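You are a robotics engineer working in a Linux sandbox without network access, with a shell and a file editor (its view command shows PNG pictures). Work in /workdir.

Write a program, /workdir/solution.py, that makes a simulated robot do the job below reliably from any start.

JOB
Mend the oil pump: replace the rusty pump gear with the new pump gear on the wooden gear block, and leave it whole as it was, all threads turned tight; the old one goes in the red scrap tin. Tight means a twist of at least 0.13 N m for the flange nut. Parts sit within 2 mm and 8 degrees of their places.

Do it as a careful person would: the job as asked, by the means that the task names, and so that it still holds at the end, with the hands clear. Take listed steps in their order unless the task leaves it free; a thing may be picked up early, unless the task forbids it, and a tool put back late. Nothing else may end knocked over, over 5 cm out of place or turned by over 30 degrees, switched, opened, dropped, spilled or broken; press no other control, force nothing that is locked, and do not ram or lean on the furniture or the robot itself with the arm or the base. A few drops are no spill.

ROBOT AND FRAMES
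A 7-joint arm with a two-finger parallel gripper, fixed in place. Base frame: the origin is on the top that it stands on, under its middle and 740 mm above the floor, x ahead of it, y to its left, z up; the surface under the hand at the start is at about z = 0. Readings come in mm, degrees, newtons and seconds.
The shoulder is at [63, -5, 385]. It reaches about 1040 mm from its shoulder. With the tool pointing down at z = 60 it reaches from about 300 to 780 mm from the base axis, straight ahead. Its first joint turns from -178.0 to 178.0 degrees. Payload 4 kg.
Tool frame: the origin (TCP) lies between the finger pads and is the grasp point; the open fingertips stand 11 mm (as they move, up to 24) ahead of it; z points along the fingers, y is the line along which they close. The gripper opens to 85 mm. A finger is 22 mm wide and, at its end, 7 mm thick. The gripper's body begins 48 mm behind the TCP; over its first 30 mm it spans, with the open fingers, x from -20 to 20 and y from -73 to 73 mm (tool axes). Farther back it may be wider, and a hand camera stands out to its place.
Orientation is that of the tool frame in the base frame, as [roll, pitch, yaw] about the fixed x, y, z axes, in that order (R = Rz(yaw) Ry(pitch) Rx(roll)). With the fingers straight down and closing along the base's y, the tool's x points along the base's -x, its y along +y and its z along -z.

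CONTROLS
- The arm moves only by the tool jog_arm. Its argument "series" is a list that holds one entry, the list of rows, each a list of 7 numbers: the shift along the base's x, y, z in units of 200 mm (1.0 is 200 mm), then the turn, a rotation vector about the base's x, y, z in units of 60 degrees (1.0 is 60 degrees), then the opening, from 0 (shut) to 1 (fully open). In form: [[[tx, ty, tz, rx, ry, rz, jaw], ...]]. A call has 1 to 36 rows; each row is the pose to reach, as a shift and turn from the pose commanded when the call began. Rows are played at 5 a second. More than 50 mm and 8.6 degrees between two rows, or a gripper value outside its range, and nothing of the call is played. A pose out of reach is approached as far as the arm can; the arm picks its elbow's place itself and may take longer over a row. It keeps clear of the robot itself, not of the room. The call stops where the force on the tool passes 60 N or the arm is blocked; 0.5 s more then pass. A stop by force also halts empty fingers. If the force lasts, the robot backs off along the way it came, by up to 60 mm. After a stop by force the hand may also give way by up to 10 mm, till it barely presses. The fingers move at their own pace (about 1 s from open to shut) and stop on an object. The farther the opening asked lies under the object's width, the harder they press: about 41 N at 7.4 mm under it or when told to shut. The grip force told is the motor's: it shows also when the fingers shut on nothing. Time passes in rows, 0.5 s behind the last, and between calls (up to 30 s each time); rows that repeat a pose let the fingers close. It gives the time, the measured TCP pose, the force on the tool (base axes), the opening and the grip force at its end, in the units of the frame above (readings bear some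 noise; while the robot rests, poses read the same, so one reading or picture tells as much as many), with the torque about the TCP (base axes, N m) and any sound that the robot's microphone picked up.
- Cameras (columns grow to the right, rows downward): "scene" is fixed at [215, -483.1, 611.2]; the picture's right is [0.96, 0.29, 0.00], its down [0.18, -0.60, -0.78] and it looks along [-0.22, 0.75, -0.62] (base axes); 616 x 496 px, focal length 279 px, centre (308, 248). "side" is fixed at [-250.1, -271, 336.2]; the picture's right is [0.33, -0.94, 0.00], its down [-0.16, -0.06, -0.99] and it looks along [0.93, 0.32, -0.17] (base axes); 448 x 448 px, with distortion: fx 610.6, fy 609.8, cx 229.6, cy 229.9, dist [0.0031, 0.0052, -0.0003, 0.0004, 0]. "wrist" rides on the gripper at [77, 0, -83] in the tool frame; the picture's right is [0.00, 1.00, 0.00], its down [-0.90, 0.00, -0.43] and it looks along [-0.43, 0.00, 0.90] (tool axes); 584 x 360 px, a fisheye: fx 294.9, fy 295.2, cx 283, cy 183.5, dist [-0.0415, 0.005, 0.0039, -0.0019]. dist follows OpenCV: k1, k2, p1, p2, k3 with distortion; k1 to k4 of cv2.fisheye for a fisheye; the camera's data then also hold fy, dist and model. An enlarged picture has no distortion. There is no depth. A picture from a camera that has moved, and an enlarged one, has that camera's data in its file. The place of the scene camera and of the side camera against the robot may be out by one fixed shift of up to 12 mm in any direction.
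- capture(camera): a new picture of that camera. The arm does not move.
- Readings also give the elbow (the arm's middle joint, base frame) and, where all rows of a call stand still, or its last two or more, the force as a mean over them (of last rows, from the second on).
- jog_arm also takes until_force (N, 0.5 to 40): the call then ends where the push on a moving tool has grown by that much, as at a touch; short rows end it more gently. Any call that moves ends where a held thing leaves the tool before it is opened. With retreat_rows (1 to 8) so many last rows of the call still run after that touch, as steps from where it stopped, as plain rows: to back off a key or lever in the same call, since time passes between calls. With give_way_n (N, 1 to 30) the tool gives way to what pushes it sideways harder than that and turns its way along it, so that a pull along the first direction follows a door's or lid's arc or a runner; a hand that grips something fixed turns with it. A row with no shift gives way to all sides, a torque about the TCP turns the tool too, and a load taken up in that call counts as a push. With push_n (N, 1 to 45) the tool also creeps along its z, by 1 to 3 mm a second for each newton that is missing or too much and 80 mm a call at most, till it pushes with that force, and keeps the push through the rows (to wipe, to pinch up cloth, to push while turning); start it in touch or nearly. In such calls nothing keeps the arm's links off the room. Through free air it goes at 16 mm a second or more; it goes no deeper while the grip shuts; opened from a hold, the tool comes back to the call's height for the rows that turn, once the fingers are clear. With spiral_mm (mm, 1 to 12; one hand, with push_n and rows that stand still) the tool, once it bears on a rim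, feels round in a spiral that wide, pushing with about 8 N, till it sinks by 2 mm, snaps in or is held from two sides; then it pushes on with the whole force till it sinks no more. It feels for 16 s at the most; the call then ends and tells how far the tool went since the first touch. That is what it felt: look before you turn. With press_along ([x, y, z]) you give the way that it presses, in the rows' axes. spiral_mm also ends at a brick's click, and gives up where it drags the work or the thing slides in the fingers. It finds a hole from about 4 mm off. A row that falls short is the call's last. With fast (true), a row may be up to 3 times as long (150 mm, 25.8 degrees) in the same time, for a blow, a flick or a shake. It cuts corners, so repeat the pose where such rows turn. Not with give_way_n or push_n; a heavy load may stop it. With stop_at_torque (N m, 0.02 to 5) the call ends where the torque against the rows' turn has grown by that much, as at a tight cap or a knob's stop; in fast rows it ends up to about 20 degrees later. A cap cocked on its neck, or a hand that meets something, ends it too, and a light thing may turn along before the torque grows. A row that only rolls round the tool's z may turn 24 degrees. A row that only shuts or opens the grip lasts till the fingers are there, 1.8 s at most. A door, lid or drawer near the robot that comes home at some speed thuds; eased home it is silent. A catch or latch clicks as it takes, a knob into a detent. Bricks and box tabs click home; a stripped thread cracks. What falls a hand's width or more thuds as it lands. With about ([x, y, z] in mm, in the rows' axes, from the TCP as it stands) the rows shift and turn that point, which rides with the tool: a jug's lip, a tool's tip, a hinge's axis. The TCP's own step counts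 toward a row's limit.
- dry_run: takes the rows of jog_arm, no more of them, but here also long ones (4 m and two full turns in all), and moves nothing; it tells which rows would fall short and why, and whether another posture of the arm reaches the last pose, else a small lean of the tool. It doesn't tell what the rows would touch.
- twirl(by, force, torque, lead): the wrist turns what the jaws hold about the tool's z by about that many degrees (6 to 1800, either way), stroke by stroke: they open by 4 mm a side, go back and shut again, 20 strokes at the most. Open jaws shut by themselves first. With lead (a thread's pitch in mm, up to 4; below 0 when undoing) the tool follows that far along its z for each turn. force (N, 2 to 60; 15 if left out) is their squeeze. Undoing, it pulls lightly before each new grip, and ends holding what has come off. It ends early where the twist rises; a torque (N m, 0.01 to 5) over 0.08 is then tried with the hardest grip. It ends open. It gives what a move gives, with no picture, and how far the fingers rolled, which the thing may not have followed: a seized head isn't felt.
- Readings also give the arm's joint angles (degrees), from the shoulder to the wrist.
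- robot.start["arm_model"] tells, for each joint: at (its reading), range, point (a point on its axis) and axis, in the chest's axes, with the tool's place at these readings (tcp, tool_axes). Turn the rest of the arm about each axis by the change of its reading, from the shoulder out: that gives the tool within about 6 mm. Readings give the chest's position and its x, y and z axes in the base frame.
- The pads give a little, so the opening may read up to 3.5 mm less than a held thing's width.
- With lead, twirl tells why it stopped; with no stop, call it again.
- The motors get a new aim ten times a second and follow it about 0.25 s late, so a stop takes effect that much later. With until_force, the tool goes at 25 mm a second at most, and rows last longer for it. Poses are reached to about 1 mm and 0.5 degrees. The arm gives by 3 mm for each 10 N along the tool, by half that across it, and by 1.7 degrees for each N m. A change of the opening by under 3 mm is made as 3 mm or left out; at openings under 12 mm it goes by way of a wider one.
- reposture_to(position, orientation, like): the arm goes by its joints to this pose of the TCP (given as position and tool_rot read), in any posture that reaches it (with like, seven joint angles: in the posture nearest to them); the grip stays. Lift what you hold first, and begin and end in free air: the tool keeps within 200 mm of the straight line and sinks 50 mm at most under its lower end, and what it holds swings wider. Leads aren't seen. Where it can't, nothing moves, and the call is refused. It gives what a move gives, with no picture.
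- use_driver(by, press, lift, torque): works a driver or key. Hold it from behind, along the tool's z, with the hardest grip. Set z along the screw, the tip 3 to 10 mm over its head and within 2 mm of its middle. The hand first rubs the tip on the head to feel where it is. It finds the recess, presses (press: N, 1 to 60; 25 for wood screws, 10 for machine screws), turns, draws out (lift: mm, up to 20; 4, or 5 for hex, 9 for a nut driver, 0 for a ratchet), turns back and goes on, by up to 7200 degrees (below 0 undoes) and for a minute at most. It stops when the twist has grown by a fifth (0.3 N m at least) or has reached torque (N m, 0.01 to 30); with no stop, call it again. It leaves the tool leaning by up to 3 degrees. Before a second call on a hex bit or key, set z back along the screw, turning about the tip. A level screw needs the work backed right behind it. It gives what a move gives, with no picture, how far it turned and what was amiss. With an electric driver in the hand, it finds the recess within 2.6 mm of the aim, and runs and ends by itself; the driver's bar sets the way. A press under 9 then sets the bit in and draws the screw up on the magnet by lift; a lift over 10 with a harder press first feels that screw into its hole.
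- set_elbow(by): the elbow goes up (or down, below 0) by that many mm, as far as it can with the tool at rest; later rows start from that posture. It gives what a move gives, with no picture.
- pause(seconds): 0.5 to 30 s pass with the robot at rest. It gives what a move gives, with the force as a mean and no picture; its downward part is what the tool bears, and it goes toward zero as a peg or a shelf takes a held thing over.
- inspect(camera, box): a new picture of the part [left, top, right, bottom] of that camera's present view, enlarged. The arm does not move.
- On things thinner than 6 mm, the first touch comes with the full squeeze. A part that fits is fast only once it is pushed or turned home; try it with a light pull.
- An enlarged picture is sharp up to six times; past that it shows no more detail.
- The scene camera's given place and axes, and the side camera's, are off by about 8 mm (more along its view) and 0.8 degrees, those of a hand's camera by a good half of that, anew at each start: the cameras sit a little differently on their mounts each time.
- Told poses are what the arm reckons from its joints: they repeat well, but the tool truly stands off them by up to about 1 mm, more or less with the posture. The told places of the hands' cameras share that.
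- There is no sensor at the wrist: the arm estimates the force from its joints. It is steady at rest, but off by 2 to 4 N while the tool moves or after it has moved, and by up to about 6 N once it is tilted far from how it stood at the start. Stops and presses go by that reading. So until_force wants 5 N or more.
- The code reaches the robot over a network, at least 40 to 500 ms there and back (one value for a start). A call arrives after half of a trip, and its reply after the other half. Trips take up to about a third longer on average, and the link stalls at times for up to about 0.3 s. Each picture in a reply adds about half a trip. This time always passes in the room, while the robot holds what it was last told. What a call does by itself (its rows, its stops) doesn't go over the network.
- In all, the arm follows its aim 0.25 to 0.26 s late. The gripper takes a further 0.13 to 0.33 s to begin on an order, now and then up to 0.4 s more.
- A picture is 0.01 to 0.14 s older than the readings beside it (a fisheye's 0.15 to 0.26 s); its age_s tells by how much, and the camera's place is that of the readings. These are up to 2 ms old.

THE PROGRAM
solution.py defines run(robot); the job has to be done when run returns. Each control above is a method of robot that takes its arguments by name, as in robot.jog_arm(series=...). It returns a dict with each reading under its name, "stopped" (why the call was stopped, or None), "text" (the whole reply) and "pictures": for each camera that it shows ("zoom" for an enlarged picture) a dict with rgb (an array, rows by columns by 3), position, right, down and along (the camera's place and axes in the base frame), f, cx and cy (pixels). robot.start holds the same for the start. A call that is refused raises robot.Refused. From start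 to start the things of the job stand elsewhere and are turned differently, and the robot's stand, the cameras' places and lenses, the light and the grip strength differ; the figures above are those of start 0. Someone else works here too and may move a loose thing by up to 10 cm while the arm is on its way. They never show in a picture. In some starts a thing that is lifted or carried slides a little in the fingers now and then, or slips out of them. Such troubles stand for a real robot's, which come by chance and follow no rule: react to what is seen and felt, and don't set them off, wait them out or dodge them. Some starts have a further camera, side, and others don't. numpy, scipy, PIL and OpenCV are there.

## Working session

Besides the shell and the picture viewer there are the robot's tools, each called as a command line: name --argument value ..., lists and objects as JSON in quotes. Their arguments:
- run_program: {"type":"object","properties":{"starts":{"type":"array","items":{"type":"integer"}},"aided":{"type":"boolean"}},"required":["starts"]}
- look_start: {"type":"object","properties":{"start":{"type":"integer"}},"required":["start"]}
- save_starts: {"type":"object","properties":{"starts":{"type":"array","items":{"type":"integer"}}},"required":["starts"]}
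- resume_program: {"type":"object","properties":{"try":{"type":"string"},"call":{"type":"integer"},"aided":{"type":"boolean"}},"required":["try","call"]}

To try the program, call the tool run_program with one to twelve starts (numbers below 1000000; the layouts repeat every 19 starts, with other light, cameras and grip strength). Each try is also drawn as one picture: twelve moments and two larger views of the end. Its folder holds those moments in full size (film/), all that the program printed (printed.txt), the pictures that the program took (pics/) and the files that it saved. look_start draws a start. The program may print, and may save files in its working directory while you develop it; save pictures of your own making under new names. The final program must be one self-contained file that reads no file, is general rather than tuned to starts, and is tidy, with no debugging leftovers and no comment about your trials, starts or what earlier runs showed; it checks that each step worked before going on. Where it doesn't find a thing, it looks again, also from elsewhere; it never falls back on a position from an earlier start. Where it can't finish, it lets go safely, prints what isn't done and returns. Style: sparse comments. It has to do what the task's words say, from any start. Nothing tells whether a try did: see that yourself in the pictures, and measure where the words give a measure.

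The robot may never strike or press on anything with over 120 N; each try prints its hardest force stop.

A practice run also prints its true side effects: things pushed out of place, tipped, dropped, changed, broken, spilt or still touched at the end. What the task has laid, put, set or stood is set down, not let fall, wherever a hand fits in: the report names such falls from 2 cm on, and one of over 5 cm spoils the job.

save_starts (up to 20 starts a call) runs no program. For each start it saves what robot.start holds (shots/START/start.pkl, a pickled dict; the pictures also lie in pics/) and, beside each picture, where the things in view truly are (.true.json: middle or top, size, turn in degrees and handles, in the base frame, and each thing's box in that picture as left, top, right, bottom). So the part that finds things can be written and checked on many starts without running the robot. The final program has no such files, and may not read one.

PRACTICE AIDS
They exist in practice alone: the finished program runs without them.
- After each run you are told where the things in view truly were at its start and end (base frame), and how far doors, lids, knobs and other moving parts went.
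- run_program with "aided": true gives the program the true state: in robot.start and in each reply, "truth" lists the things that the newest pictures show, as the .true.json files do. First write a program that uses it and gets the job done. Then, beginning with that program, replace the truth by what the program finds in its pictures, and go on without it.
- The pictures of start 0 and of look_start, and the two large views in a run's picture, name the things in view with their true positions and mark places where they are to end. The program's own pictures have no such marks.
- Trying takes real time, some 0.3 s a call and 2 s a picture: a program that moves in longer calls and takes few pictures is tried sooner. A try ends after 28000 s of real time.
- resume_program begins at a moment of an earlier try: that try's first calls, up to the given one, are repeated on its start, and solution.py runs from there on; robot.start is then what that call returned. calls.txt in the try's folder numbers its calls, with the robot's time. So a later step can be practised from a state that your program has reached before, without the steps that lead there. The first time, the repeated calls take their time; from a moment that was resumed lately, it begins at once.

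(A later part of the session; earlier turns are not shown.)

```bash
cd /workdir && sed -n 900,1350p solution.py
```

```text
        # Only what lies in the table's plane looks alike from every place.
        votes, pairs = np.zeros(self.cells.shape[:2]), seen.sum(0) * (seen.sum(0) - 1) / 2
        for (a, in_a), (b, in_b) in itertools.combinations(zip(textures, seen), 2):
            votes += in_a & in_b & (blurred(a * b, 6) > 0.65 * np.sqrt(blurred(a * a, 6) * blurred(b * b, 6) + 1e-10))
        self.seen, level = pairs > 0, votes > 0.11 * pairs
        tints -= np.median(tints[seen & level][::50], axis=0)
        coloured = np.array([norm(tint) > 0.14 for tint in tints])
        self.bare = level & ~(coloured & seen).any(0)
        floor = ndimage.binary_fill_holes(self.bare) & (votes > 0) & ~(coloured & seen).any(0)
        specks = ndimage.label(~floor)[0]
        self.floor = floor | (np.bincount(specks.ravel())[specks] < 900)
        self.coloured = ndimage.binary_opening((coloured & seen).sum(0) > 0.6 * seen.sum(0), iterations=2)
        self.red = (red(*np.moveaxis(tints, -1, 0)) & seen).sum(0) > 0.6 * seen.sum(0)

    @cached_property
    def inland(self):
        """How far each cell lies within the table's outline, outside of which there may be a drop or a wall."""
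        outline, core = np.zeros(self.floor.shape, np.uint8), np.uint8(depth(self.floor) > 20)
        if core.any():
            cv2.fillConvexPoly(outline, cv2.convexHull(cv2.findNonZero(core)), 1)
        return depth(np.pad(grown(outline > 0, 20), 1))[1:-1, 1:-1]

    def mosaic(self, views):
        layers, sharpest = np.zeros((*self.cells.shape[:2], 4), np.float32), np.zeros(self.cells.shape[:2])
        for view in views:
            pixels = np.vstack([np.float32(view.project(strip)) for strip in np.array_split(self.cells, 16)])
            scale = view.lens["f"] / view.camera.p[2]
            image = np.log(blurred(view.rgb, scale) + 6)
            grey = image.mean(2)
            layer = np.dstack([grey - blurred(grey, 4 * scale), image - grey[..., None]])
            sharpness = ndimage.minimum_filter(view.shows(pixels), 13) * scale
            layers[sharpness > sharpest] = view.sample(layer, pixels)[sharpness > sharpest]
            sharpest = np.maximum(sharpness, sharpest)
        return layers[..., 0], layers[..., 1:], sharpest > 0

    def index(self, points):
        cells = np.clip(np.round(points - self.corner).astype(int), 0, len(self.cells) - 1)
        return cells[..., 0], cells[..., 1]

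    def relief(self, *placed):
        """The heights of shapes at their poses."""
        heights = np.zeros(self.cells.shape[:2], np.float32)
        for shape, pose in placed:
            points = pose.at(shape.skin)
            np.maximum.at(heights, self.index(points), points[:, 2] + 0.7)
        return ndimage.grey_closing(heights, 3)

    def blobs(self, mask, size, count):
        """The middles of the patches of a mask that are most nearly of that size."""
        merit = blurred(mask, 0.5 * size) - blurred(mask, 1.3 * size)
        peaks = (merit == ndimage.maximum_filter(merit, 31)) & (merit > 0.06)
        return self.cells[peaks][np.argsort(-merit[peaks])[:count]]

    def views_of(self, point, size):
        """From each set, the picture that shows most of a ball."""
        ball = point + box_points((-size, -size, 0), (size, size, 0), size / 2)
        shares = [[(view.shows(view.project(ball)).mean(), view) for view in views] for views in self.looks]
        best = [max(share, key=lambda item: item[0]) for share in shares]
        return [view for share, view in best if share > 0.4]


@lru_cache(maxsize=100)
def hand_points(width):
    """Points of the fingers, the gripper's body, the wrist and the camera (tool frame)."""
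    finger = np.vstack([box_points(low, high, 3 if i < 2 else 6) for i, (low, high) in enumerate(finger_boxes(width))])
    return np.vstack([finger, finger * (1, -1, 1), box_points((-22, -73, -78), (22, 73, -48), 8),
                      box_points((-45, -60, -350), (45, 60, -80), 15), box_points((50, -30, -120), (102, 30, -72), 8)])


# ---------------------------------------------------------------- finding things

HIGH, MIDDLE, LOW = 330.0, 220.0, 130.0
Thing = namedtuple("Thing", "shape pose")


class Bench:
    """What is known of the pump, the parts and the table, and the looks that find it out."""

    def __init__(self, robot):
        self.arm = Arm(robot)
        self.eye = Eye(self.arm)
        self.whole, self.body = whole_pump_shape(), open_pump_shape()
        self.tin = Thing(tin_shape(), None)
        self.parts = []
        self.table = self.headroom = None

    def hover(self, point, z, roll=0.0):
        """Bring the open, empty hand over a point, or as near as it reaches."""
        if self.headroom is not None:
            z = max(z, self.headroom[self.table.index(self.arm.within_reach(flat(point, z)))])
        place = self.arm.within_reach(flat(point, z))
        goal = Pose(place, down(self.arm.bearing(place) + roll))
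        self.arm.travel(goal, z, OPEN)
        if self.unwind():
            self.arm.travel(goal, max(z, self.arm.aim.p[2]), OPEN)

    def unwind(self):
        return self.table is not None and self.arm.unwind(self.arm.bearing(self.pump.p))

    def rolls(self, *angles):
        return sorted(angles, reverse=self.arm.roll(self.arm.aim) > 0)

    def tiles(self, point, z):
        looks = []
        for roll in self.rolls(-60, 0, 60):
            self.hover(point, z, roll)
            looks.append(self.eye.tiles())
        return looks

    def pump_guesses(self, view):
        """Where a picture shows something like the pump on its green base, with a rating."""
        cells = patch(10 * UP, 800, 10)
        cells = cells[view.tinted(cells, green) & (self.arm.stretch(cells) < 340)]
        turns = tipped([0], range(0, 180, 6))
        rim = np.c_[circle(1) * (86, 44), np.full(40, 10)]
        found = [search([view], self.whole, turns, patch(flat(centre), 84, 4), most=80)[0]
                 for centre in np.unique(np.round(cells[:, :2] / 120), axis=0) * 120]
        return [(score + 0.5 * view.tinted(pose.at(rim), green).mean(), pose) for score, pose in found]

    def find_pump(self):
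        arm = self.arm
        guesses = self.pump_guesses(View(arm.robot.start["pictures"]["scene"])) + self.pump_guesses(self.eye.capture())
        lookouts = [arm.hub + MID_REACH * unit(arm.bearing(arm.pose.p) + swing) for swing in (0, -35, 35)]
        for _ in range(12):
            score, guess = max(guesses, key=lambda item: item[0], default=(0, None))
            if score > 0.45:
                guesses = [item for item in guesses if norm(item[1].p - guess.p) > 60]
                self.hover(guess.p, HIGH)
                view = self.eye.look(guess.p + 40 * UP, 170)
                pose = search([view], self.whole, tipped([0], range(0, 180, 4)), patch(guess.p, 70, 2.5))[0][1]
                pose = fit([view], self.whole, pose, (10, 10, 10, 1, 1, 5), reach=3)
                if agreement([view], self.whole, pose) > 0.45:
                    return Pose(flat(pose.p), spin(pose.yaw))
            elif lookouts:
                self.hover(lookouts.pop(0), HIGH)
                guesses += self.pump_guesses(self.eye.capture())
        raise Trouble("the pump was not found")

    def take_bearings(self):
        """Measure the pump and the camera's mount, and map the table."""
        pump = self.find_pump()
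        looks = self.tiles(pump.p, HIGH)
        views = [self.eye.look(pump.p + 40 * UP, 125)]
        # Opposite rolls tell the camera's offset, shifts at one roll tell its turn.
        stations = (65, 140), (-65, 140), (0, 180), (-65, 140), (65, 140)
        for (x, z), roll in zip(stations, self.rolls(-90, -90, 0, 90, 90)):
            self.hover(pump.at((x, 0, 0)), z, roll)
            views.append(self.eye.look(pump.p + 55 * UP, 115))
        self.pump, self.eye.mount = calibrate(views, self.whole, pump, self.eye.mount)
        if agreement(views, self.whole, self.pump) < 0.5:
            raise Trouble("the pump could not be measured")
        for view in itertools.chain(*looks):
            view.camera = view.told @ self.eye.mount
        self.map_table(looks)

    def map_table(self, looks):
        """Map the table round the pump, and farther along it while there is little room for parts."""
        arm, visited = self.arm, [self.pump.p]
        while True:
            self.table = table = Survey(looks, self.pump.p, 440)
            free = depth(table.floor) * (arm.stretch(table.cells) < 185)
            away = np.min([norm(table.cells - place) for place in visited], 0)
            merit = (np.minimum(away, 260) + free) * (free > 30) * (away > 100) * (table.inland > 125)
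            if (free > 65).sum() > 30000 or len(visited) > 2 or not merit.any():
                break
            visited.append(flat(table.cells.reshape(-1, 3)[merit.argmax()]))
            looks = looks + self.tiles(visited[-1], HIGH)
        self.fixed = table.relief((self.body, self.pump))
        self.find_tin(*table.blobs(table.red, 60, 2))
        known = ndimage.maximum_filter(ndimage.binary_fill_holes(self.fixed + table.relief(self.tin) > 0), 25)
        self.clutter = ndimage.binary_fill_holes(table.coloured & ~known)
        self.low = table.floor | known | self.clutter
        self.raise_walls()

    def raise_walls(self):
        """Wide stretches that are neither table nor low things may rise steeply, as the leaflet does."""
        beyond = grown(~ndimage.binary_fill_holes(grown(depth(self.low) > 14, 14 + 35)), 35)
        self.clutter, self.inland = self.clutter & ~beyond, np.minimum(depth(~beyond), self.table.inland)
        self.walls = np.float32(np.minimum(2 * depth(beyond), 270) * (self.arm.radius(self.table.cells) > 300))
        self.headroom = ndimage.maximum_filter(self.walls, 201) - 45

    def extend_map(self, survey):
        cells = self.table.index(survey.cells[survey.floor])
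        self.low[cells] |= ~self.table.seen[cells]
        self.raise_walls()

    def surveys(self, near):
        yield Survey(self.tiles(near, MIDDLE), near, 230)
        yield Survey(self.tiles(self.pump.p, HIGH), self.pump.p, 360)
        for side in (1, -1):
            centre = self.arm.hub + MID_REACH * unit(self.arm.bearing(self.pump.p) + 25 * side)
            yield Survey(self.tiles(centre, HIGH), centre, 320)

    def see_tin(self, guess):
        """Measure the tin near a guess; False if it is not there."""
        view, shape = self.eye.look(guess + 20 * UP, 150), self.tin.shape
        _, pose = search([view], shape, tipped([0], range(0, 180, 4)), patch(guess, 45, 2))[0]
        floor = pose.at(box_points((-50, -40, 10), (50, 40, 10), 10))
        if view.tinted(floor, red).sum() < max(0.7 * view.shows(view.project(floor)).sum(), 20):
            return False
        self.tin = Thing(shape, pose)
        return True

    def find_tin(self, *guesses):
        blobs = (guess for survey in self.surveys(self.pump.p) for guess in survey.blobs(survey.red, 60, 2))
        for guess in itertools.chain(guesses, blobs):
            self.hover(guess, MIDDLE)
            if self.see_tin(guess):
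                return
        raise Trouble("the scrap tin was not found")

    def others(self, part):
        return [other for other in self.parts if other is not part and other.pose is not None]

    def heights(self, part, clutter=40):
        """The heights of all that may be in the way of a part."""
        things = self.table.relief(self.tin, *[(other.shape, other.pose) for other in self.others(part)])
        return np.maximum.reduce([self.fixed, self.walls, things, np.float32(clutter) * self.clutter])

    def screen(self, part, views):
        """Tell the views what may stand before a part; returns those heights."""
        heights = self.heights(part, clutter=20)
        for view in views:
            view.height_at = lambda points: heights[self.table.index(points)]
        return heights

    def rate(self, part, views, pose):
        """How likely the pictures show this part, and no other, at a pose."""
        taken = any(other.shape is part.shape and norm(other.pose.p - pose.p) < 12 for other in self.others(part))
        mirage = sum(norm(miss - pose.p) < 8 for miss in part.misses) > 1 or part.bottom(pose) < -12
        off_colour = all((view.vividness(pose.at(part.shape.skin[::20])) < 0.25) != part.grey for view in views)
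        odds = 0.9 if lean(pose.axis) > 150 and not part.ends_alike else 1.0
        return (0.0 if taken or mirage or off_colour else odds * agreement(views, part.shape, pose)), pose

    def matches(self, part, views, places, turns, heights):
        """Poses at which pictures may show a part that rests on what lies at those places, best first."""
        cells, found = np.ravel_multi_index(self.table.index(places), heights.shape), []
        for R in turns:
            probes = part.shape.skin[::len(part.shape.skin) // 300] @ R.T
            under = heights.take(cells[..., None] + probes[:, :2].round().astype(int) @ (len(heights), 1), mode="clip")
            places[..., 2] = (under - np.float32(probes[:, 2])).max(2)
            found += search(views, part.shape, [R], places, most=70)
        return [pose for _, pose in best_of(found)]

    def strange_spots(self, part, survey):
        """Where a survey shows something unknown on the bare table or on the wooden things."""
        cells = self.table.index(survey.cells)
        known = ndimage.maximum_filter(self.heights(part), 17)[cells] > 0
        on_wood = ndimage.minimum_filter(self.clutter & self.table.coloured, 9)[cells] & ~survey.coloured
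        strange = survey.seen & ((~survey.bare & ~known) | on_wood) & (self.arm.stretch(survey.cells) < 300)
        spots = survey.blobs(strange, min(part.size, 45), 9)
        busy = blurred(~survey.bare & ~known, 2 * part.size + 15)[survey.index(spots)]
        return [(spot, np.clip(part.size, 22, 36)) for spot in spots[np.argsort(busy > 0.4, kind="stable")[:5]]]

    def nooks(self, survey, near):
        """Where a part that was dropped near a point would not stand out: on and between other things."""
        spots = patch(flat(near), 140, 70).reshape(-1, 3)
        busy = ndimage.uniform_filter(np.float32(~survey.bare), 71)[survey.index(spots)] > 0.1
        likely = (norm(spots - flat(near)) < 165) & (self.walls[self.table.index(spots)] < 70)
        return [(spot, 36) for spot in spots[busy & likely]]

    def guesses(self, part, survey, spots, turns):
        """The likeliest pose of a part at each spot of a survey, with its score, best first."""
        heights, found = self.screen(part, itertools.chain(*survey.looks)), []
        for centre, half in spots:
            views = survey.views_of(centre, part.size + 15)
            if views:
                poses = self.matches(part, views, patch(centre, half, part.step), turns, heights)[:3]
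                found += best_of([self.rate(part, views, fit(views, part.shape, pose, (4, 4, 4, 6, 6, 6), reach=2.5))
                                  for pose in poses], 1)
        return best_of(found)

    def near_poses(self, part, views, guess):
        """Ever wider sets of poses round a guess."""
        heights, around = self.screen(part, views), patch(guess.p, 20, part.step)
        yield [guess]
        poses = self.matches(part, views, around, part.rests, heights)[:4]
        if norm(flat(guess.p - part.seat.p)) < 40:
            places = stack(patch(part.seat.p, 6, 1.5), np.arange(0, part.size + 10, 3)[:16])
            turns = [R @ part.seat.R for R in part.perches]
            poses += [pose for _, pose in search(views, part.shape, turns, places)[:4]]
        yield poses
        yield self.matches(part, views, around, part.rests, self.fixed)[:3]
        yield self.matches(part, views, around, part.odd_rests, heights)[:8]

    def examine(self, part, guess):
        """Look for a part close to a guess, from two sides that the pump does not hide."""
        views, found = [], []
        aside = flat(guess.p - self.pump.at((np.clip(self.pump.inv.at(guess.p)[0], -50, 50), 0, 0)))
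        aside *= np.interp(norm(aside), (20, 30, 60, 110), (0, 1.6, 0.8, 0)) * (guess.p[2] < 45)
        for roll in self.rolls(-55, 55):
            self.hover(guess.p + aside, max(LOW, part.top(guess) + 45), roll)
            views.append(self.eye.look(guess.p, part.size + 28))
        for poses in self.near_poses(part, views, guess):
            poses = [fit(views, part.shape, pose, (5, 5, 5, 8, 8, 8), reach=part.step + 0.5) for pose in poses]
            poses += [part.flipped(pose) for pose in poses if not part.ends_alike]
            found += [self.rate(part, views, fit(views, part.shape, pose, (3, 3, 3, 5, 5, 5))) for pose in poses]
            score, pose = best_of(found)[0]
            if score > 1.3 * part.plain:
                break
        if score < part.plain:
            return False
        pose = part.facing_up(pose)
        level = grounded(part.shape, spin(pose.yaw)).shifted(flat(pose.p))
        if lean(pose.axis) < 6 and norm(level.p - pose.p) < 3:
            level = fit(views, part.shape, level, (3, 3, 0.05, 0.01, 0.01, 5))
            if agreement(views, part.shape, level) > 0.94 * score:
                pose = level
        if isinstance(part, Lid) and abs(wrap(pose.yaw - part.pose.yaw)) > 90:
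            pose = Pose(pose.p, pose.R @ spin(180))
        part.pose, part.sure = pose, True
        return True

    def hunt(self, part, near):
        """Find a part whose place is not sure; near is where it was last known to be."""
        if norm(flat(near - self.tin.pose.p)) < 150:
            self.find_tin(self.tin.pose.p)
        if self.examine(part, part.pose):
            return
        if 15 < norm(flat(part.pose.p - part.seat.p)) < 80 and self.examine(part, part.seat.shifted(15 * UP)):
            return
        for survey in self.surveys(near):
            self.extend_map(survey)
            spots, tried = (self.strange_spots(part, survey), self.nooks(survey, near)), []
            for turns, some in itertools.product((part.rests, part.odd_rests), spots):
                for score, guess in self.guesses(part, survey, some, turns)[:3]:
                    if score > 0.7 * part.plain and all(norm(guess.p - place) > 10 for place in tried):
                        if self.examine(part, guess):
                            return
                        tried.append(guess.p)
        if not part.misses:
            raise Trouble(f"the {part.name} was not found")
        part.misses = []
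        self.hunt(part, near)


# ---------------------------------------------------------------- handling parts

CARRY = STUD_TOP + 8


class Jammed(Exception):
    """The held part does not go into its place."""


class Hand:
    """Picks parts up, however they lie, and sets them down."""

    def __init__(self, bench):
        self.bench, self.arm, self.eye = bench, bench.arm, bench.eye
        self.part = self.held = None

    def clash(self, heights, tool, *widths):
        """By how much the hand would dip into things."""
        points = tool.at(np.vstack([hand_points(round(width)) for width in widths]))
        return (heights[self.bench.table.index(points)] - points[:, 2]).max()

    def comfortable(self, tool):
        """Whether a tool pose keeps the wrist off its stops and does not swing the arm out towards the room."""
        arm, wrist = self.arm, tool.p - WRIST * tool.axis
        swing, span = (abs(wrap(arm.bearing(p) - arm.bearing(self.bench.pump.p))) for p in (wrist, tool.p))
        outward = arm.radius(wrist) < arm.radius(tool.p) - 150 and abs(arm.roll(tool)) < 75
        back = tool.shifted(-35 * tool.axis)
        return (abs(arm.roll(tool)) < 125 and swing < max(span + 12, 30) and lean(-tool.axis) < (57 if outward else 47)
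                and all(map(arm.at_ease, (tool, back, Pose(flat(back.p, max(back.p[2], LOW + 20)), tool.R)))))

    def choose_grip(self, part, failed):
        """The best grip that has room for the hand, with its opening; None if there is none."""
        lowest = part.bottom(part.pose)
        on_wood = lowest > 10 and self.bench.clutter[self.bench.table.index(part.pose.p)]
        heights = np.maximum(self.bench.heights(part, lowest if on_wood else 40), lowest - 4)
        for grips in (part.grips(), part.makeshift_grips(part.pose),
                      part.makeshift_grips(part.pose, (0, -10, 10), (-4, 4, -8, 8, -11, 11))):
            options = []
            for grip in grips:
                tool = part.pose @ grip.tool
                if (self.clash(heights, tool, grip.width + 6) < 0.5 and self.comfortable(tool)
                        and not any(apart(tool, other) < 7 for other in failed)):
                    awkward = isinstance(part, Lid) and abs(self.arm.roll(part.seat @ grip.tool)) > 120
                    options.append((-grip.cost - 0.1 * abs(self.arm.roll(tool)) - 50 * awkward, grip, tool))
            for margin, spare in ((9, 15), (3, 15), (3, 8), (1, 6)):
                widened = ndimage.maximum_filter(heights, margin)
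                for _, grip, tool in best_of(options):
                    if (self.clash(widened, tool, grip.width + spare, grip.width) < 0.5
                            and self.arm.reaches(tool.shifted(-35 * tool.axis), tool)):
                        return grip, grip.width + spare
        return None

    def confirm(self, part):
        """A last look from close by; False if the part is no longer there."""
        view = self.eye.look(part.pose.p, part.size + 10)
        self.bench.screen(part, [view])
        if view.sees(view.outline(part.shape, part.pose)[0]).mean() < 0.3:
            return True
        pose = search([view], part.shape, [part.pose.R], patch(part.pose.p, 3, 0.6))[0][1]
        pose = fit([view], part.shape, pose, (2, 2, 0.2, 0.3, 0.3, 4), reach=1.5)
        if agreement([view], part.shape, pose) < 0.75 * part.plain:
            part.misses.append(part.pose.p)
            return False
        part.pose = pose
        return True

    def grasp(self, part, grip, opening):
        """Close the fingers on a part; False if that failed."""
        arm, tool = self.arm, part.pose @ grip.tool
        self.bench.unwind()
        try:
            arm.travel(tool.shifted(-35 * tool.axis), max(LOW, part.top(part.pose) + 45), opening)
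        except Blocked:
            return False
        if self.confirm(part):
            tool = part.pose @ grip.tool
            arm.fly(between(arm.aim, tool.shifted(-24 * tool.axis)))
            if arm.feel(tool) or norm(arm.pose.p - tool.p) < 1.5:
                arm.grip(0)
                if arm.width > 2 and abs(arm.width - grip.width - 1) < (4 if grip.true else 6):
                    self.part, self.held, arm.held_width, part.misses = part, grip.tool.inv, arm.width, []
                    return True
            self.let_go(opening)
        part.sure = False
        return False

    def drags(self, part):
        """Where shut fingers could press on a part and by how much to draw it, each with a merit."""
        table, heights, arm = self.bench.table, self.bench.heights(part), self.arm
        widened = ndimage.maximum_filter(heights, 3)
        free = np.minimum(depth(table.floor & (heights == 0)), 45) + np.minimum(190 - arm.stretch(table.cells), 0)
        points, starts = part.pose.at(part.shape.skin[::5]), []
        for spot, yaw in itertools.product(part.pose.at(part.anchors), part.pose.yaw + np.arange(0, 360, 45)):
            under = points[(np.abs((points - spot) @ down(yaw))[:, :2] < (11, 7)).all(1)]
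            start = Pose(flat(spot, under[:, 2].max(initial=0) + finger_tip(0)), down(yaw))
            if len(under) and self.comfortable(start):
                starts.append(start)
        for angle, reach in itertools.product(part.pose.yaw + np.arange(0, 360, 15), (90, 50)):
            shifts = np.linspace(0, reach * unit(angle), 8)
            snags = [(heights[table.index(points + shift)] - points[:, 2]).max() for shift in shifts]
            if max(snags) < max(snags[0], 0) + 2:
                # A part follows best when it is drawn by a point in line with its middle.
                offsets = [abs((start.p - part.pose.p) @ unit(angle + 90)) for start in starts]
                for offset, start in sorted(zip(offsets, starts), key=lambda item: item[0]):
                    way = [start.shifted(shift) for shift in shifts]
                    if self.comfortable(way[-1]) and all(self.clash(widened, tool, 0) < 0 for tool in way):
                        yield free[table.index(points + shifts[-1])].mean() - 0.3 * offset, start, shifts[-1]
                        break

    def drag(self, part):
        """Draw a part that the fingers cannot get round towards open table."""
        arm, drags = self.arm, best_of(self.drags(part))
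        part.sure = False
        if not drags:
            part.misses.append(part.pose.p)
```

```bash
cd /workdir && sed -n 1350,1790p solution.py
```

```text
            part.misses.append(part.pose.p)
            return
        _, start, shift = drags[0]
        level = max(LOW, start.p[2] + 25)
        arm.travel(Pose(flat(start.p, level), start.R), level, 0)
        if arm.feel(start.shifted(10 * UP)) and not arm.feel(start.shifted(-8 * UP), 6):
            arm.play([arm.aim.shifted(-3 * UP)])
            arm.feel(arm.aim.shifted(shift), 15)
            part.pose = part.pose.shifted(flat(arm.aim.p - start.p))
        arm.fly(between(arm.aim, Pose(flat(arm.aim.p, level), start.R)))

    def straighten(self, part):
        """Level a part that leans over its seat by raising its low end, so that it does not bind there."""
        pose, tilt = part.pose, np.cross(part.pose.axis, UP)
        if 3 < lean(pose.axis) < 35 and norm(flat(pose.p - part.seat.p)) < part.size:
            level = Pose(pose.p, turn(lean(pose.axis) * tilt / norm(tilt)) @ pose.R)
            low = min(part.ends, key=lambda end: pose.at(end)[2])
            rise = (pose.at(part.shape.hull) - level.at(part.shape.hull))[:, 2].max()
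            level = level.shifted(flat(pose.at(low) - level.at(low), rise))
            self.arm.fly(between(self.arm.aim, level @ self.held.inv, 4))

    def take(self, part):
        """End with a part held true; one that lies badly is first laid better."""
        failed, near = [], part.pose.p
        for _ in range(12):
            if not part.sure:
                self.bench.hunt(part, near)
            choice = self.choose_grip(part, failed)
            if choice is None:
                self.drag(part)
            elif not self.grasp(part, *choice):
                failed.append(part.pose @ choice[0].tool)
            elif choice[0].true:
                return self.straighten(part)
            else:
                self.right(part)
                near = part.pose.p
        raise Trouble(f"the {part.name} could not be picked up")

    def let_go(self, opening=None):
        arm = self.arm
        self.part = None
        arm.grip(opening or min(arm.width + 14, OPEN))
        arm.fly(between(arm.aim, arm.aim.shifted(-35 * arm.aim.axis), 18))

    def carry(self, pose):
        """Bring the held part to a pose, no higher than what is on the way asks for."""
        arm, table, goal = self.arm, self.bench.table, pose @ self.held.inv
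        heights = ndimage.maximum_filter(np.maximum(self.bench.heights(self.part), 50 * ~table.floor), 41)
        heights = np.clip(heights + 15, self.part.leeway, CARRY)
        points = np.vstack([self.held.at(self.part.shape.skin[::10]), hand_points(round(arm.width))])
        way = [arm.aim] + arm.arc(arm.aim, goal)
        level = max((heights[table.index(tool.at(points))] - points @ tool.R[2]).max() for tool in way)
        arm.travel(goal, level, rise=14)

    def check_hold(self):
        """Measure how the part sits in the fingers."""
        arm, shape, size = self.arm, self.part.shape, self.part.size
        pose, (x, y, z) = arm.pose @ self.held, arm.pose.R.T
        view = self.eye.look(pose.p, size + 8)
        best = fit([view], shape, pose, (3, 1, 0.7, 0.3, 1.5, 2), arm.pose.R)
        # A small part hardly shows its distance, so a slide is taken to be along the fingers.
        places = patch(pose.p, 8, 0.8, (z, x * (size / 73) ** 1.5))
        turns = [turn(a * y) @ pose.R for a in (0, -4, 4, -8, 8, -13, 13)]
        _, slid = search([view], shape, turns, places, most=80)[0]
        slid = fit([view], shape, slid, (size / 50, 1, 3, 1, 4, 4), arm.pose.R)
        if agreement([view], shape, slid) > agreement([view], shape, best) + 0.06:
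            best = slid
        if agreement([view], shape, best) > 0.85 * self.part.plain:
            self.held = arm.pose.inv @ best

    def gap(self, pose):
        return (self.arm.pose @ self.held).p[2] - pose.p[2]

    def set_down(self, pose, slack=9):
        """Lower the held part till it stands, and let go; False if it did not meet its ground within slack of there."""
        arm, part = self.arm, self.part
        self.carry(pose.shifted(part.leeway * UP))
        tool = pose @ self.held.inv
        if arm.feel(tool.shifted(12 * UP), 9):
            arm.feel(tool.shifted(-max(6, slack / 3) * UP), 6)
        if not arm.reply["stopped"] or self.gap(pose) > slack:
            return False
        part.pose, part.sure = pose, abs(self.gap(pose)) < 9
        self.let_go()
        return True

    def places(self, part, turns, near):
        """Poses on bare table, away from its edge, where a held part and the hand have room; best first."""
        bench, table, arm = self.bench, self.bench.table, self.arm
        heights = bench.heights(part)
        free = np.minimum(depth(table.floor & (heights == 0)), bench.inland - 15)
        open_way = depth(heights == bench.fixed)
        heights = ndimage.maximum_filter(heights, 15)
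        points = table.cells[::10, ::10].reshape(-1, 3)
        points = points[arm.stretch(points) < 185]
        ways = np.linspace(points, flat(part.seat.p), 8)
        crossings = np.maximum(part.size - open_way[table.index(ways)], 0).mean(0)
        edginess = np.maximum(150 - bench.inland[table.index(points)], 0)
        bother = norm(points - flat(near)) + 3 * crossings + 1.5 * edginess
        options = []
        for cost, R in turns:
            spare = np.min([free[table.index(points + x * flat(R[:, 0]))] - radius for x, radius in part.room], 0)
            merits = 3 * np.minimum(spare, 22) - cost - bother
            rest = grounded(part.shape, R)
            sink = -(rest @ self.held.inv).at(hand_points(arm.width + 14))[:, 2].min()
            if sink < 6:
                rest = rest.shifted(max(sink, 0) * UP)
                options += [(merit, rest.shifted(p)) for merit, p in zip(merits[spare > 0], points[spare > 0])]
        for _, pose in best_of(options):
            tool = pose @ self.held.inv
            if self.comfortable(tool) and self.clash(heights, tool, arm.width + 14) < 0.5 and arm.reaches(tool):
                yield pose

    def lay(self, part, choices, slacks):
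        """Set the held part down at the first good place that the choices give."""
        for slack in slacks:
            pose = next(choices(), None)
            if pose is None:
                break
            if self.set_down(pose, slack):
                return
            self.bench.table.floor &= norm(self.bench.table.cells - flat(pose.p)) > 40
        raise Trouble(f"there is no room to put the {part.name} down")

    def park(self, part):
        if isinstance(part, Lid):
            yaw, near = part.seat.yaw, part.seat.p
        else:
            yaw, near = (self.arm.aim @ self.held).yaw, 2.2 * part.seat.p - 1.2 * self.bench.pump.p
        turns = [(abs(a) / 2, spin(yaw + a)) for a in (0, 30, -30, 60, -60, 90, -90)]
        self.lay(part, lambda: self.places(part, turns, near), (9, 60, 60))

    def give_up(self):
        """Put the held part on bare table, or else back where it was taken from."""
        try:
            self.park(self.part)
        except Trouble:
            if not self.set_down(self.part.pose, 60):
                self.let_go()

    def right(self, part):
        """Lay a part that is held askew down nearer to upright, its upper end towards the arm."""
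        arm, pose = self.arm, part.pose
        way = heading(pose.axis - 0.6 * (lean(pose.axis) > 150) * arm.aim.axis)
        roll = part.facet * round(heading((turn((0, -lean(pose.axis), 0)) @ spin(-way) @ pose.R)[:, 0]) / part.facet)
        near = arm.hub + np.clip(arm.radius(pose.p), MID_REACH, 600) * unit(arm.bearing(pose.p))

        def choices():
            for tilt in (*part.stages, lean(pose.axis)):
                R, aimed = turn((0, tilt, 0)) @ spin(roll), tilt > 30
                swings = (0, 35, -35, 65, -65) if aimed else range(-180, 180, 30)
                turns = [(abs(a) * aimed, spin(arm.bearing(near) + 180 + a) @ R) for a in swings]
                yield from (place for place in self.places(part, turns, near) if not aimed or arm.radius(place.p) > 420)
            yield from self.places(part, [(0, spin(a) @ pose.R) for a in range(0, 360, 45)], near)

        self.lay(part, choices, (60, 60, 60))
        part.sure = False

    def insert(self, seat, entry, slack):
        """Lower the held part from entry above its seat till it is within slack of it."""
        arm = self.arm
        self.carry(seat.shifted(entry * UP))
        for attempt in range(3):
            self.check_hold()
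            arm.fly(between(arm.aim, seat.shifted(entry * UP) @ self.held.inv))
            for _ in range(3):
                arm.feel(seat.shifted(-3.5 * UP) @ self.held.inv, 8)
                stuck = self.gap(seat)
                if stuck < slack:
                    return
                if attempt > 0:
                    arm.spiral()
                if self.gap(seat) > stuck - 1.5:
                    break
                seat = Pose(flat((arm.pose @ self.held).p, seat.p[2]), seat.R)
            arm.fly(between(arm.aim, arm.aim.shifted((entry - self.gap(seat)) * UP), 12))
        raise Jammed

    def transfer(self, part, put):
        """Take a part and put it, gripping it anew whenever it slips from the fingers or jams."""
        for _ in range(14):
            try:
                if self.part is not part:
                    self.take(part)
                try:
                    return put(part)
                except Jammed:
                    self.park(part)
                    part.sure = False
            except Slipped:
                self.lose(part)
        raise Trouble(f"the {part.name} could not be brought to its place")

    def lose(self, part):
        pose = self.arm.pose @ self.held
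        ground = self.bench.heights(part)[self.bench.table.index(pose.p)]
        part.pose, part.sure = grounded(part.shape, pose.R).shifted(flat(pose.p, min(ground, 45))), False
        self.let_go(OPEN)


# ---------------------------------------------------------------- the job

THREAD = 9.0
TWIST, LEAST_TWIST = 0.3, 0.19
NUT_LEVER = 0.011
NUT_OPENING = 30.0


class Job:
    def __init__(self, robot):
        self.bench = Bench(robot)
        self.hand = Hand(self.bench)
        self.arm, self.eye = self.bench.arm, self.bench.eye

    def seat(self, x, z):
        return self.bench.pump @ Pose(np.array([x, 0, z]), EYE)

    def look_round(self):
        self.bench.take_bearings()
        shape = nut_shape()
        self.nuts = [Nut("flange nut", shape, self.seat(x, NUT_Z), self.seat(x, NUT_Z)) for x in (STUD_X, -STUD_X)]
        self.cover = Lid("pump cover", cover_shape(), self.seat(0, COVER_Z), 4, ends_alike=False, grey=True)
        self.plate = Lid("wear plate", plate_shape(), self.seat(0, PLATE_Z), -1.5, ends_alike=True, grey=False)
        self.new = Gear("new gear", gear_shape(), None, self.seat(0, GEAR_Z))
        self.bench.parts += [*self.nuts, self.cover, self.plate, self.new]
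        spots = self.bench.strange_spots(self.new, self.bench.table)
        guesses = self.bench.guesses(self.new, self.bench.table, spots, self.new.rests)
        score, self.new.pose = guesses[0] if guesses else (0, self.seat(0, GEAR_Z))
        if score < 0.75 * self.new.plain:
            self.bench.hunt(self.new, self.bench.pump.p)

    def read_nut(self, nut):
        """See how high a nut sits on its stud and how it is turned; False if it is not there."""
        roll = np.clip(self.arm.roll(self.arm.aim), -100, 100)
        for roll in (roll, wrap(roll + 80, 240), wrap(roll + 160, 240)):
            self.bench.hover(nut.seat.p, LOW + 5, roll)
            view = self.eye.look(nut.seat.p + 10 * UP, 24)
            places = stack(patch(nut.seat.p, 1.2, 0.6), range(0, 18))
            pose = search([view], nut.shape, tipped([0], range(0, 60, 10)), places)[0][1]
            pose = fit([view], nut.shape, pose, (1, 1, 1, 0.1, 0.1, 10), reach=1.5)
            # The height is where the line of sight passes the stud.
            ray = pose.p - view.camera.p
            z = pose.p[2] + ray[2] * (flat(nut.seat.p - pose.p) @ ray) / (flat(ray) @ ray)
            nut.pose, nut.sure = Pose(flat(nut.seat.p, z), spin(pose.yaw)), agreement([view], nut.shape, pose) > 0.35
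            if nut.sure:
                break
        return nut.sure

    def spin_nut(self, nut, sense, strokes):
        """Half turns that follow the thread (sense 1 undoes); they end early at a twist, and with the jaws shut."""
        arm = self.arm
        grip = min(nut.grips(), key=lambda grip: abs(arm.roll(nut.pose @ grip.tool) + 90 * sense))
        start = nut.pose @ grip.tool
        if norm(arm.aim.p - start.p) > 5:
            arm.travel(start.shifted(22 * UP), LOW, NUT_OPENING)
            if not arm.feel(start):
                raise Trouble("the fingers did not get round the nut")
        for stroke in range(strokes):
            sweep = [Pose(start.p, spin(sense * angle) @ start.R) for angle in np.linspace(0, 180, 9)]
            if stroke or norm(rotvec(arm.aim.R @ start.R.T)) > 20:
                arm.play([arm.aim] + [Pose(arm.aim.p, pose.R) for pose in sweep[-2::-1]] + [start], NUT_OPENING)
            arm.grip(0)
            if abs(arm.width - nut.width) > 5:
                raise Trouble("the fingers did not close on the nut")
            if not arm.play(sweep[1:], **({"stop_at_torque": TWIST + 0.1} if sense < 0 else {})):
                break
            start = start.shifted(sense * PITCH / 2 * UP)
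            nut.pose = nut.pose.shifted(sense * PITCH / 2 * UP)
        return (Pose(np.zeros(3), spin(180)) @ grip.tool).inv

    def undo_nut(self, nut):
        arm, hand = self.arm, self.hand
        if not self.read_nut(nut):
            raise Trouble("a nut was not seen on its stud")
        nut.pose = Pose(nut.seat.p, nut.pose.R)
        for strokes in (13, 2, 2, 3):
            hand.held = self.spin_nut(nut, 1, strokes)
            hand.part, arm.held_width, top = nut, arm.width, arm.aim
            try:
                if arm.feel(top.shifted(7 * UP), 8):
                    break
                arm.fly([top])
            except Slipped:
                hand.lose(nut)
                break
            hand.part = arm.held_width = None
        else:
            raise Trouble("a nut would not come off")
        hand.transfer(nut, hand.park)

    def start_nut(self, nut):
        hand = self.hand
        yaw = (self.arm.aim @ hand.held).yaw + self.arm.bearing(nut.seat.p) - self.arm.bearing(self.arm.aim.p)
        hand.insert(Pose(nut.seat.p + THREAD * UP, spin(yaw)), 12, 3)
        hand.let_go(NUT_OPENING)

    def do_up_nut(self, nut):
        arm = self.arm
        self.hand.transfer(nut, self.start_nut)
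        tight, twist = False, TWIST
        for _ in range(10):
            if not self.read_nut(nut) or nut.pose.p[2] > NUT_Z + THREAD + 3:
                nut.sure = False
                self.hand.transfer(nut, self.start_nut)
                continue
            height = nut.pose.p[2] - NUT_Z
            if tight and height < 3.5:
                nut.pose = Pose(nut.seat.p, nut.pose.R)
                return
            self.spin_nut(nut, -1, max(0, round(2 * min(height, THREAD) / PITCH) - 2))
            # Weak fingers slip round the nut before they reach the full twist.
            twist = max(min(twist, arm.squeeze * NUT_LEVER), LEAST_TWIST)
            reply = arm.read(arm.robot.twirl(by=1080, lead=PITCH, torque=twist, force=20), reset=True)
            arm.jaw, tight, twist = arm.width, "rose to the torque" in reply["text"], twist - 0.04
            self.hand.let_go(NUT_OPENING)
        raise Trouble("a nut would not tighten")

    def read_gears(self):
        """The poses of the gears in the open pump, each with how well it is seen and how brown it is."""
        bench = self.bench
        bench.hover(bench.pump.p, LOW + 5, wrap(bench.pump.yaw - self.arm.bearing(bench.pump.p), 180))
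        view = self.eye.look(bench.pump.p + 55 * UP, 55)
        found = []
        for x in (GEAR_X, -GEAR_X):
            seat = self.seat(x, GEAR_Z)
            pose = search([view], gear_face_shape(), tipped([0], range(0, 36, 3)), patch(seat.p, 1.5, 0.5))[0][1]
            pose = fit([view], gear_face_shape(), pose, (1, 1, 0.2, 0.2, 0.2, 5), reach=1)
            face = pose.at(np.vstack([np.c_[circle(r), np.full(40, z)] for r, z in ((9.5, 10), (3, 28))]))
            r, _, b = np.median(view.sample(view.colours(), view.project(face)), axis=0)
            found.append((Pose(seat.p, spin(pose.yaw)), agreement([view], gear_face_shape(), pose), r - b))
        return found

    def lift_out_rusty_gear(self):
        (good, _, grey), (rusty, _, brown) = sorted(self.read_gears(), key=lambda item: item[2])
        if brown - grey < 0.25:
            raise Trouble("neither gear looks rusty")
        self.good = Gear("sound gear", self.new.shape, good, good)
        self.rusty = Gear("rusty gear", self.new.shape, rusty, rusty, grey=False)
        self.new.seat = rusty
        self.bench.parts += [self.good, self.rusty]
        for _ in range(3):
            try:
                self.hand.transfer(self.rusty, self.scrap)
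            except Trouble:
                if self.hand.part or not self.in_tin(self.rusty):
                    raise
            if self.in_tin(self.rusty):
                return
            self.bench.find_tin(self.bench.tin.pose.p)
        raise Trouble("the rusty gear could not be set into the tin")

    def in_tin(self, gear):
        return (np.abs(self.bench.tin.pose.inv.at(gear.pose.p)) < (50, 40, 35)).all()

    def scrap(self, gear):
        bench, hand = self.bench, self.hand
        yaw = (self.arm.aim @ hand.held).yaw + self.arm.bearing(bench.tin.pose.p) - self.arm.bearing(self.arm.aim.p)
        hand.carry(Pose(bench.tin.pose.p + (CARRY + 28) * UP, spin(yaw)))
        if not (bench.see_tin(bench.tin.pose.p) and hand.set_down(Pose(bench.tin.pose.p + 32 * UP, spin(yaw)))):
            hand.park(gear)

    def mesh(self, gear):
        hand, pump = self.hand, self.bench.pump
        along = self.arm.bearing(gear.seat.p) + wrap(pump.yaw - self.arm.bearing(gear.seat.p), 180)
        offset = (Pose(np.zeros(3), down(along)) @ hand.held).yaw
        yaw = offset + wrap(2 * pump.yaw + 18 - self.good.pose.yaw - offset, 36)
        hand.insert(Pose(gear.seat.p, spin(yaw)), 44, 2)
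        gear.pose = Pose(gear.seat.p, spin(yaw))
        hand.let_go()

    def fit_new_gear(self):
        for _ in range(3):
            self.hand.transfer(self.new, self.mesh)
            if all(score > 0.3 for _, score, _ in self.read_gears()):
                return
            self.new.sure = False
        raise Trouble("the new gear does not sit in the pump")

    def lay_on(self, lid):
        hand, seat = self.hand, lid.seat
        if abs(self.arm.roll(seat @ hand.held.inv)) > 120:
            seat = Pose(seat.p, seat.R @ spin(180))
        hand.insert(seat, CARRY - 2 - lid.bottom(seat), 1.5)
        lid.pose = seat
        hand.let_go()

    def fit_lid(self, lid):
        for _ in range(3):
            self.hand.transfer(lid, self.lay_on)
            lid.sure = False
            if self.bench.examine(lid, lid.pose) and norm(lid.pose.p - lid.seat.p) < 2.2 and lean(lid.pose.axis) < 2:
                return
        raise Trouble(f"the {lid.name} does not sit on the pump")

    def steps(self):
        return [("finding the pump", self.look_round),
                ("taking off the first nut", lambda: self.undo_nut(self.nuts[0])),
                ("taking off the second nut", lambda: self.undo_nut(self.nuts[1])),
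                ("taking off the cover", lambda: self.hand.transfer(self.cover, self.hand.park)),
                ("taking off the wear plate", lambda: self.hand.transfer(self.plate, self.hand.park)),
                ("scrapping the rusty gear", self.lift_out_rusty_gear),
                ("fitting the new gear", self.fit_new_gear),
                ("fitting the wear plate", lambda: self.fit_lid(self.plate)),
                ("fitting the cover", lambda: self.fit_lid(self.cover)),
                ("tightening the first nut", lambda: self.do_up_nut(self.nuts[0])),
                ("tightening the second nut", lambda: self.do_up_nut(self.nuts[1]))]

    def withdraw(self):
        """Put down what the hand holds and lift it clear."""
        arm, hand = self.arm, self.hand
        try:
            if hand.part is not None:
                hand.give_up()
        except Slipped:
            pass
        if arm.jaw == 0:
            arm.grip(min(arm.width + 12, OPEN))
        arm.fly(between(arm.aim, Pose(flat(arm.aim.p, max(arm.aim.p[2], MIDDLE)), arm.aim.R), 25))


def run(robot):
    job = Job(robot)
    steps = job.steps()
    try:
        while steps:
            steps[0][1]()
            steps.pop(0)
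        print("The pump is mended.")
    except Exception as trouble:
        print(f"Stopped: {trouble}. Not done: {', '.join(name for name, _ in steps)}.")
    try:
        job.withdraw()
    except Exception as trouble:
        print(f"The hand is not clear: {trouble}.")
```

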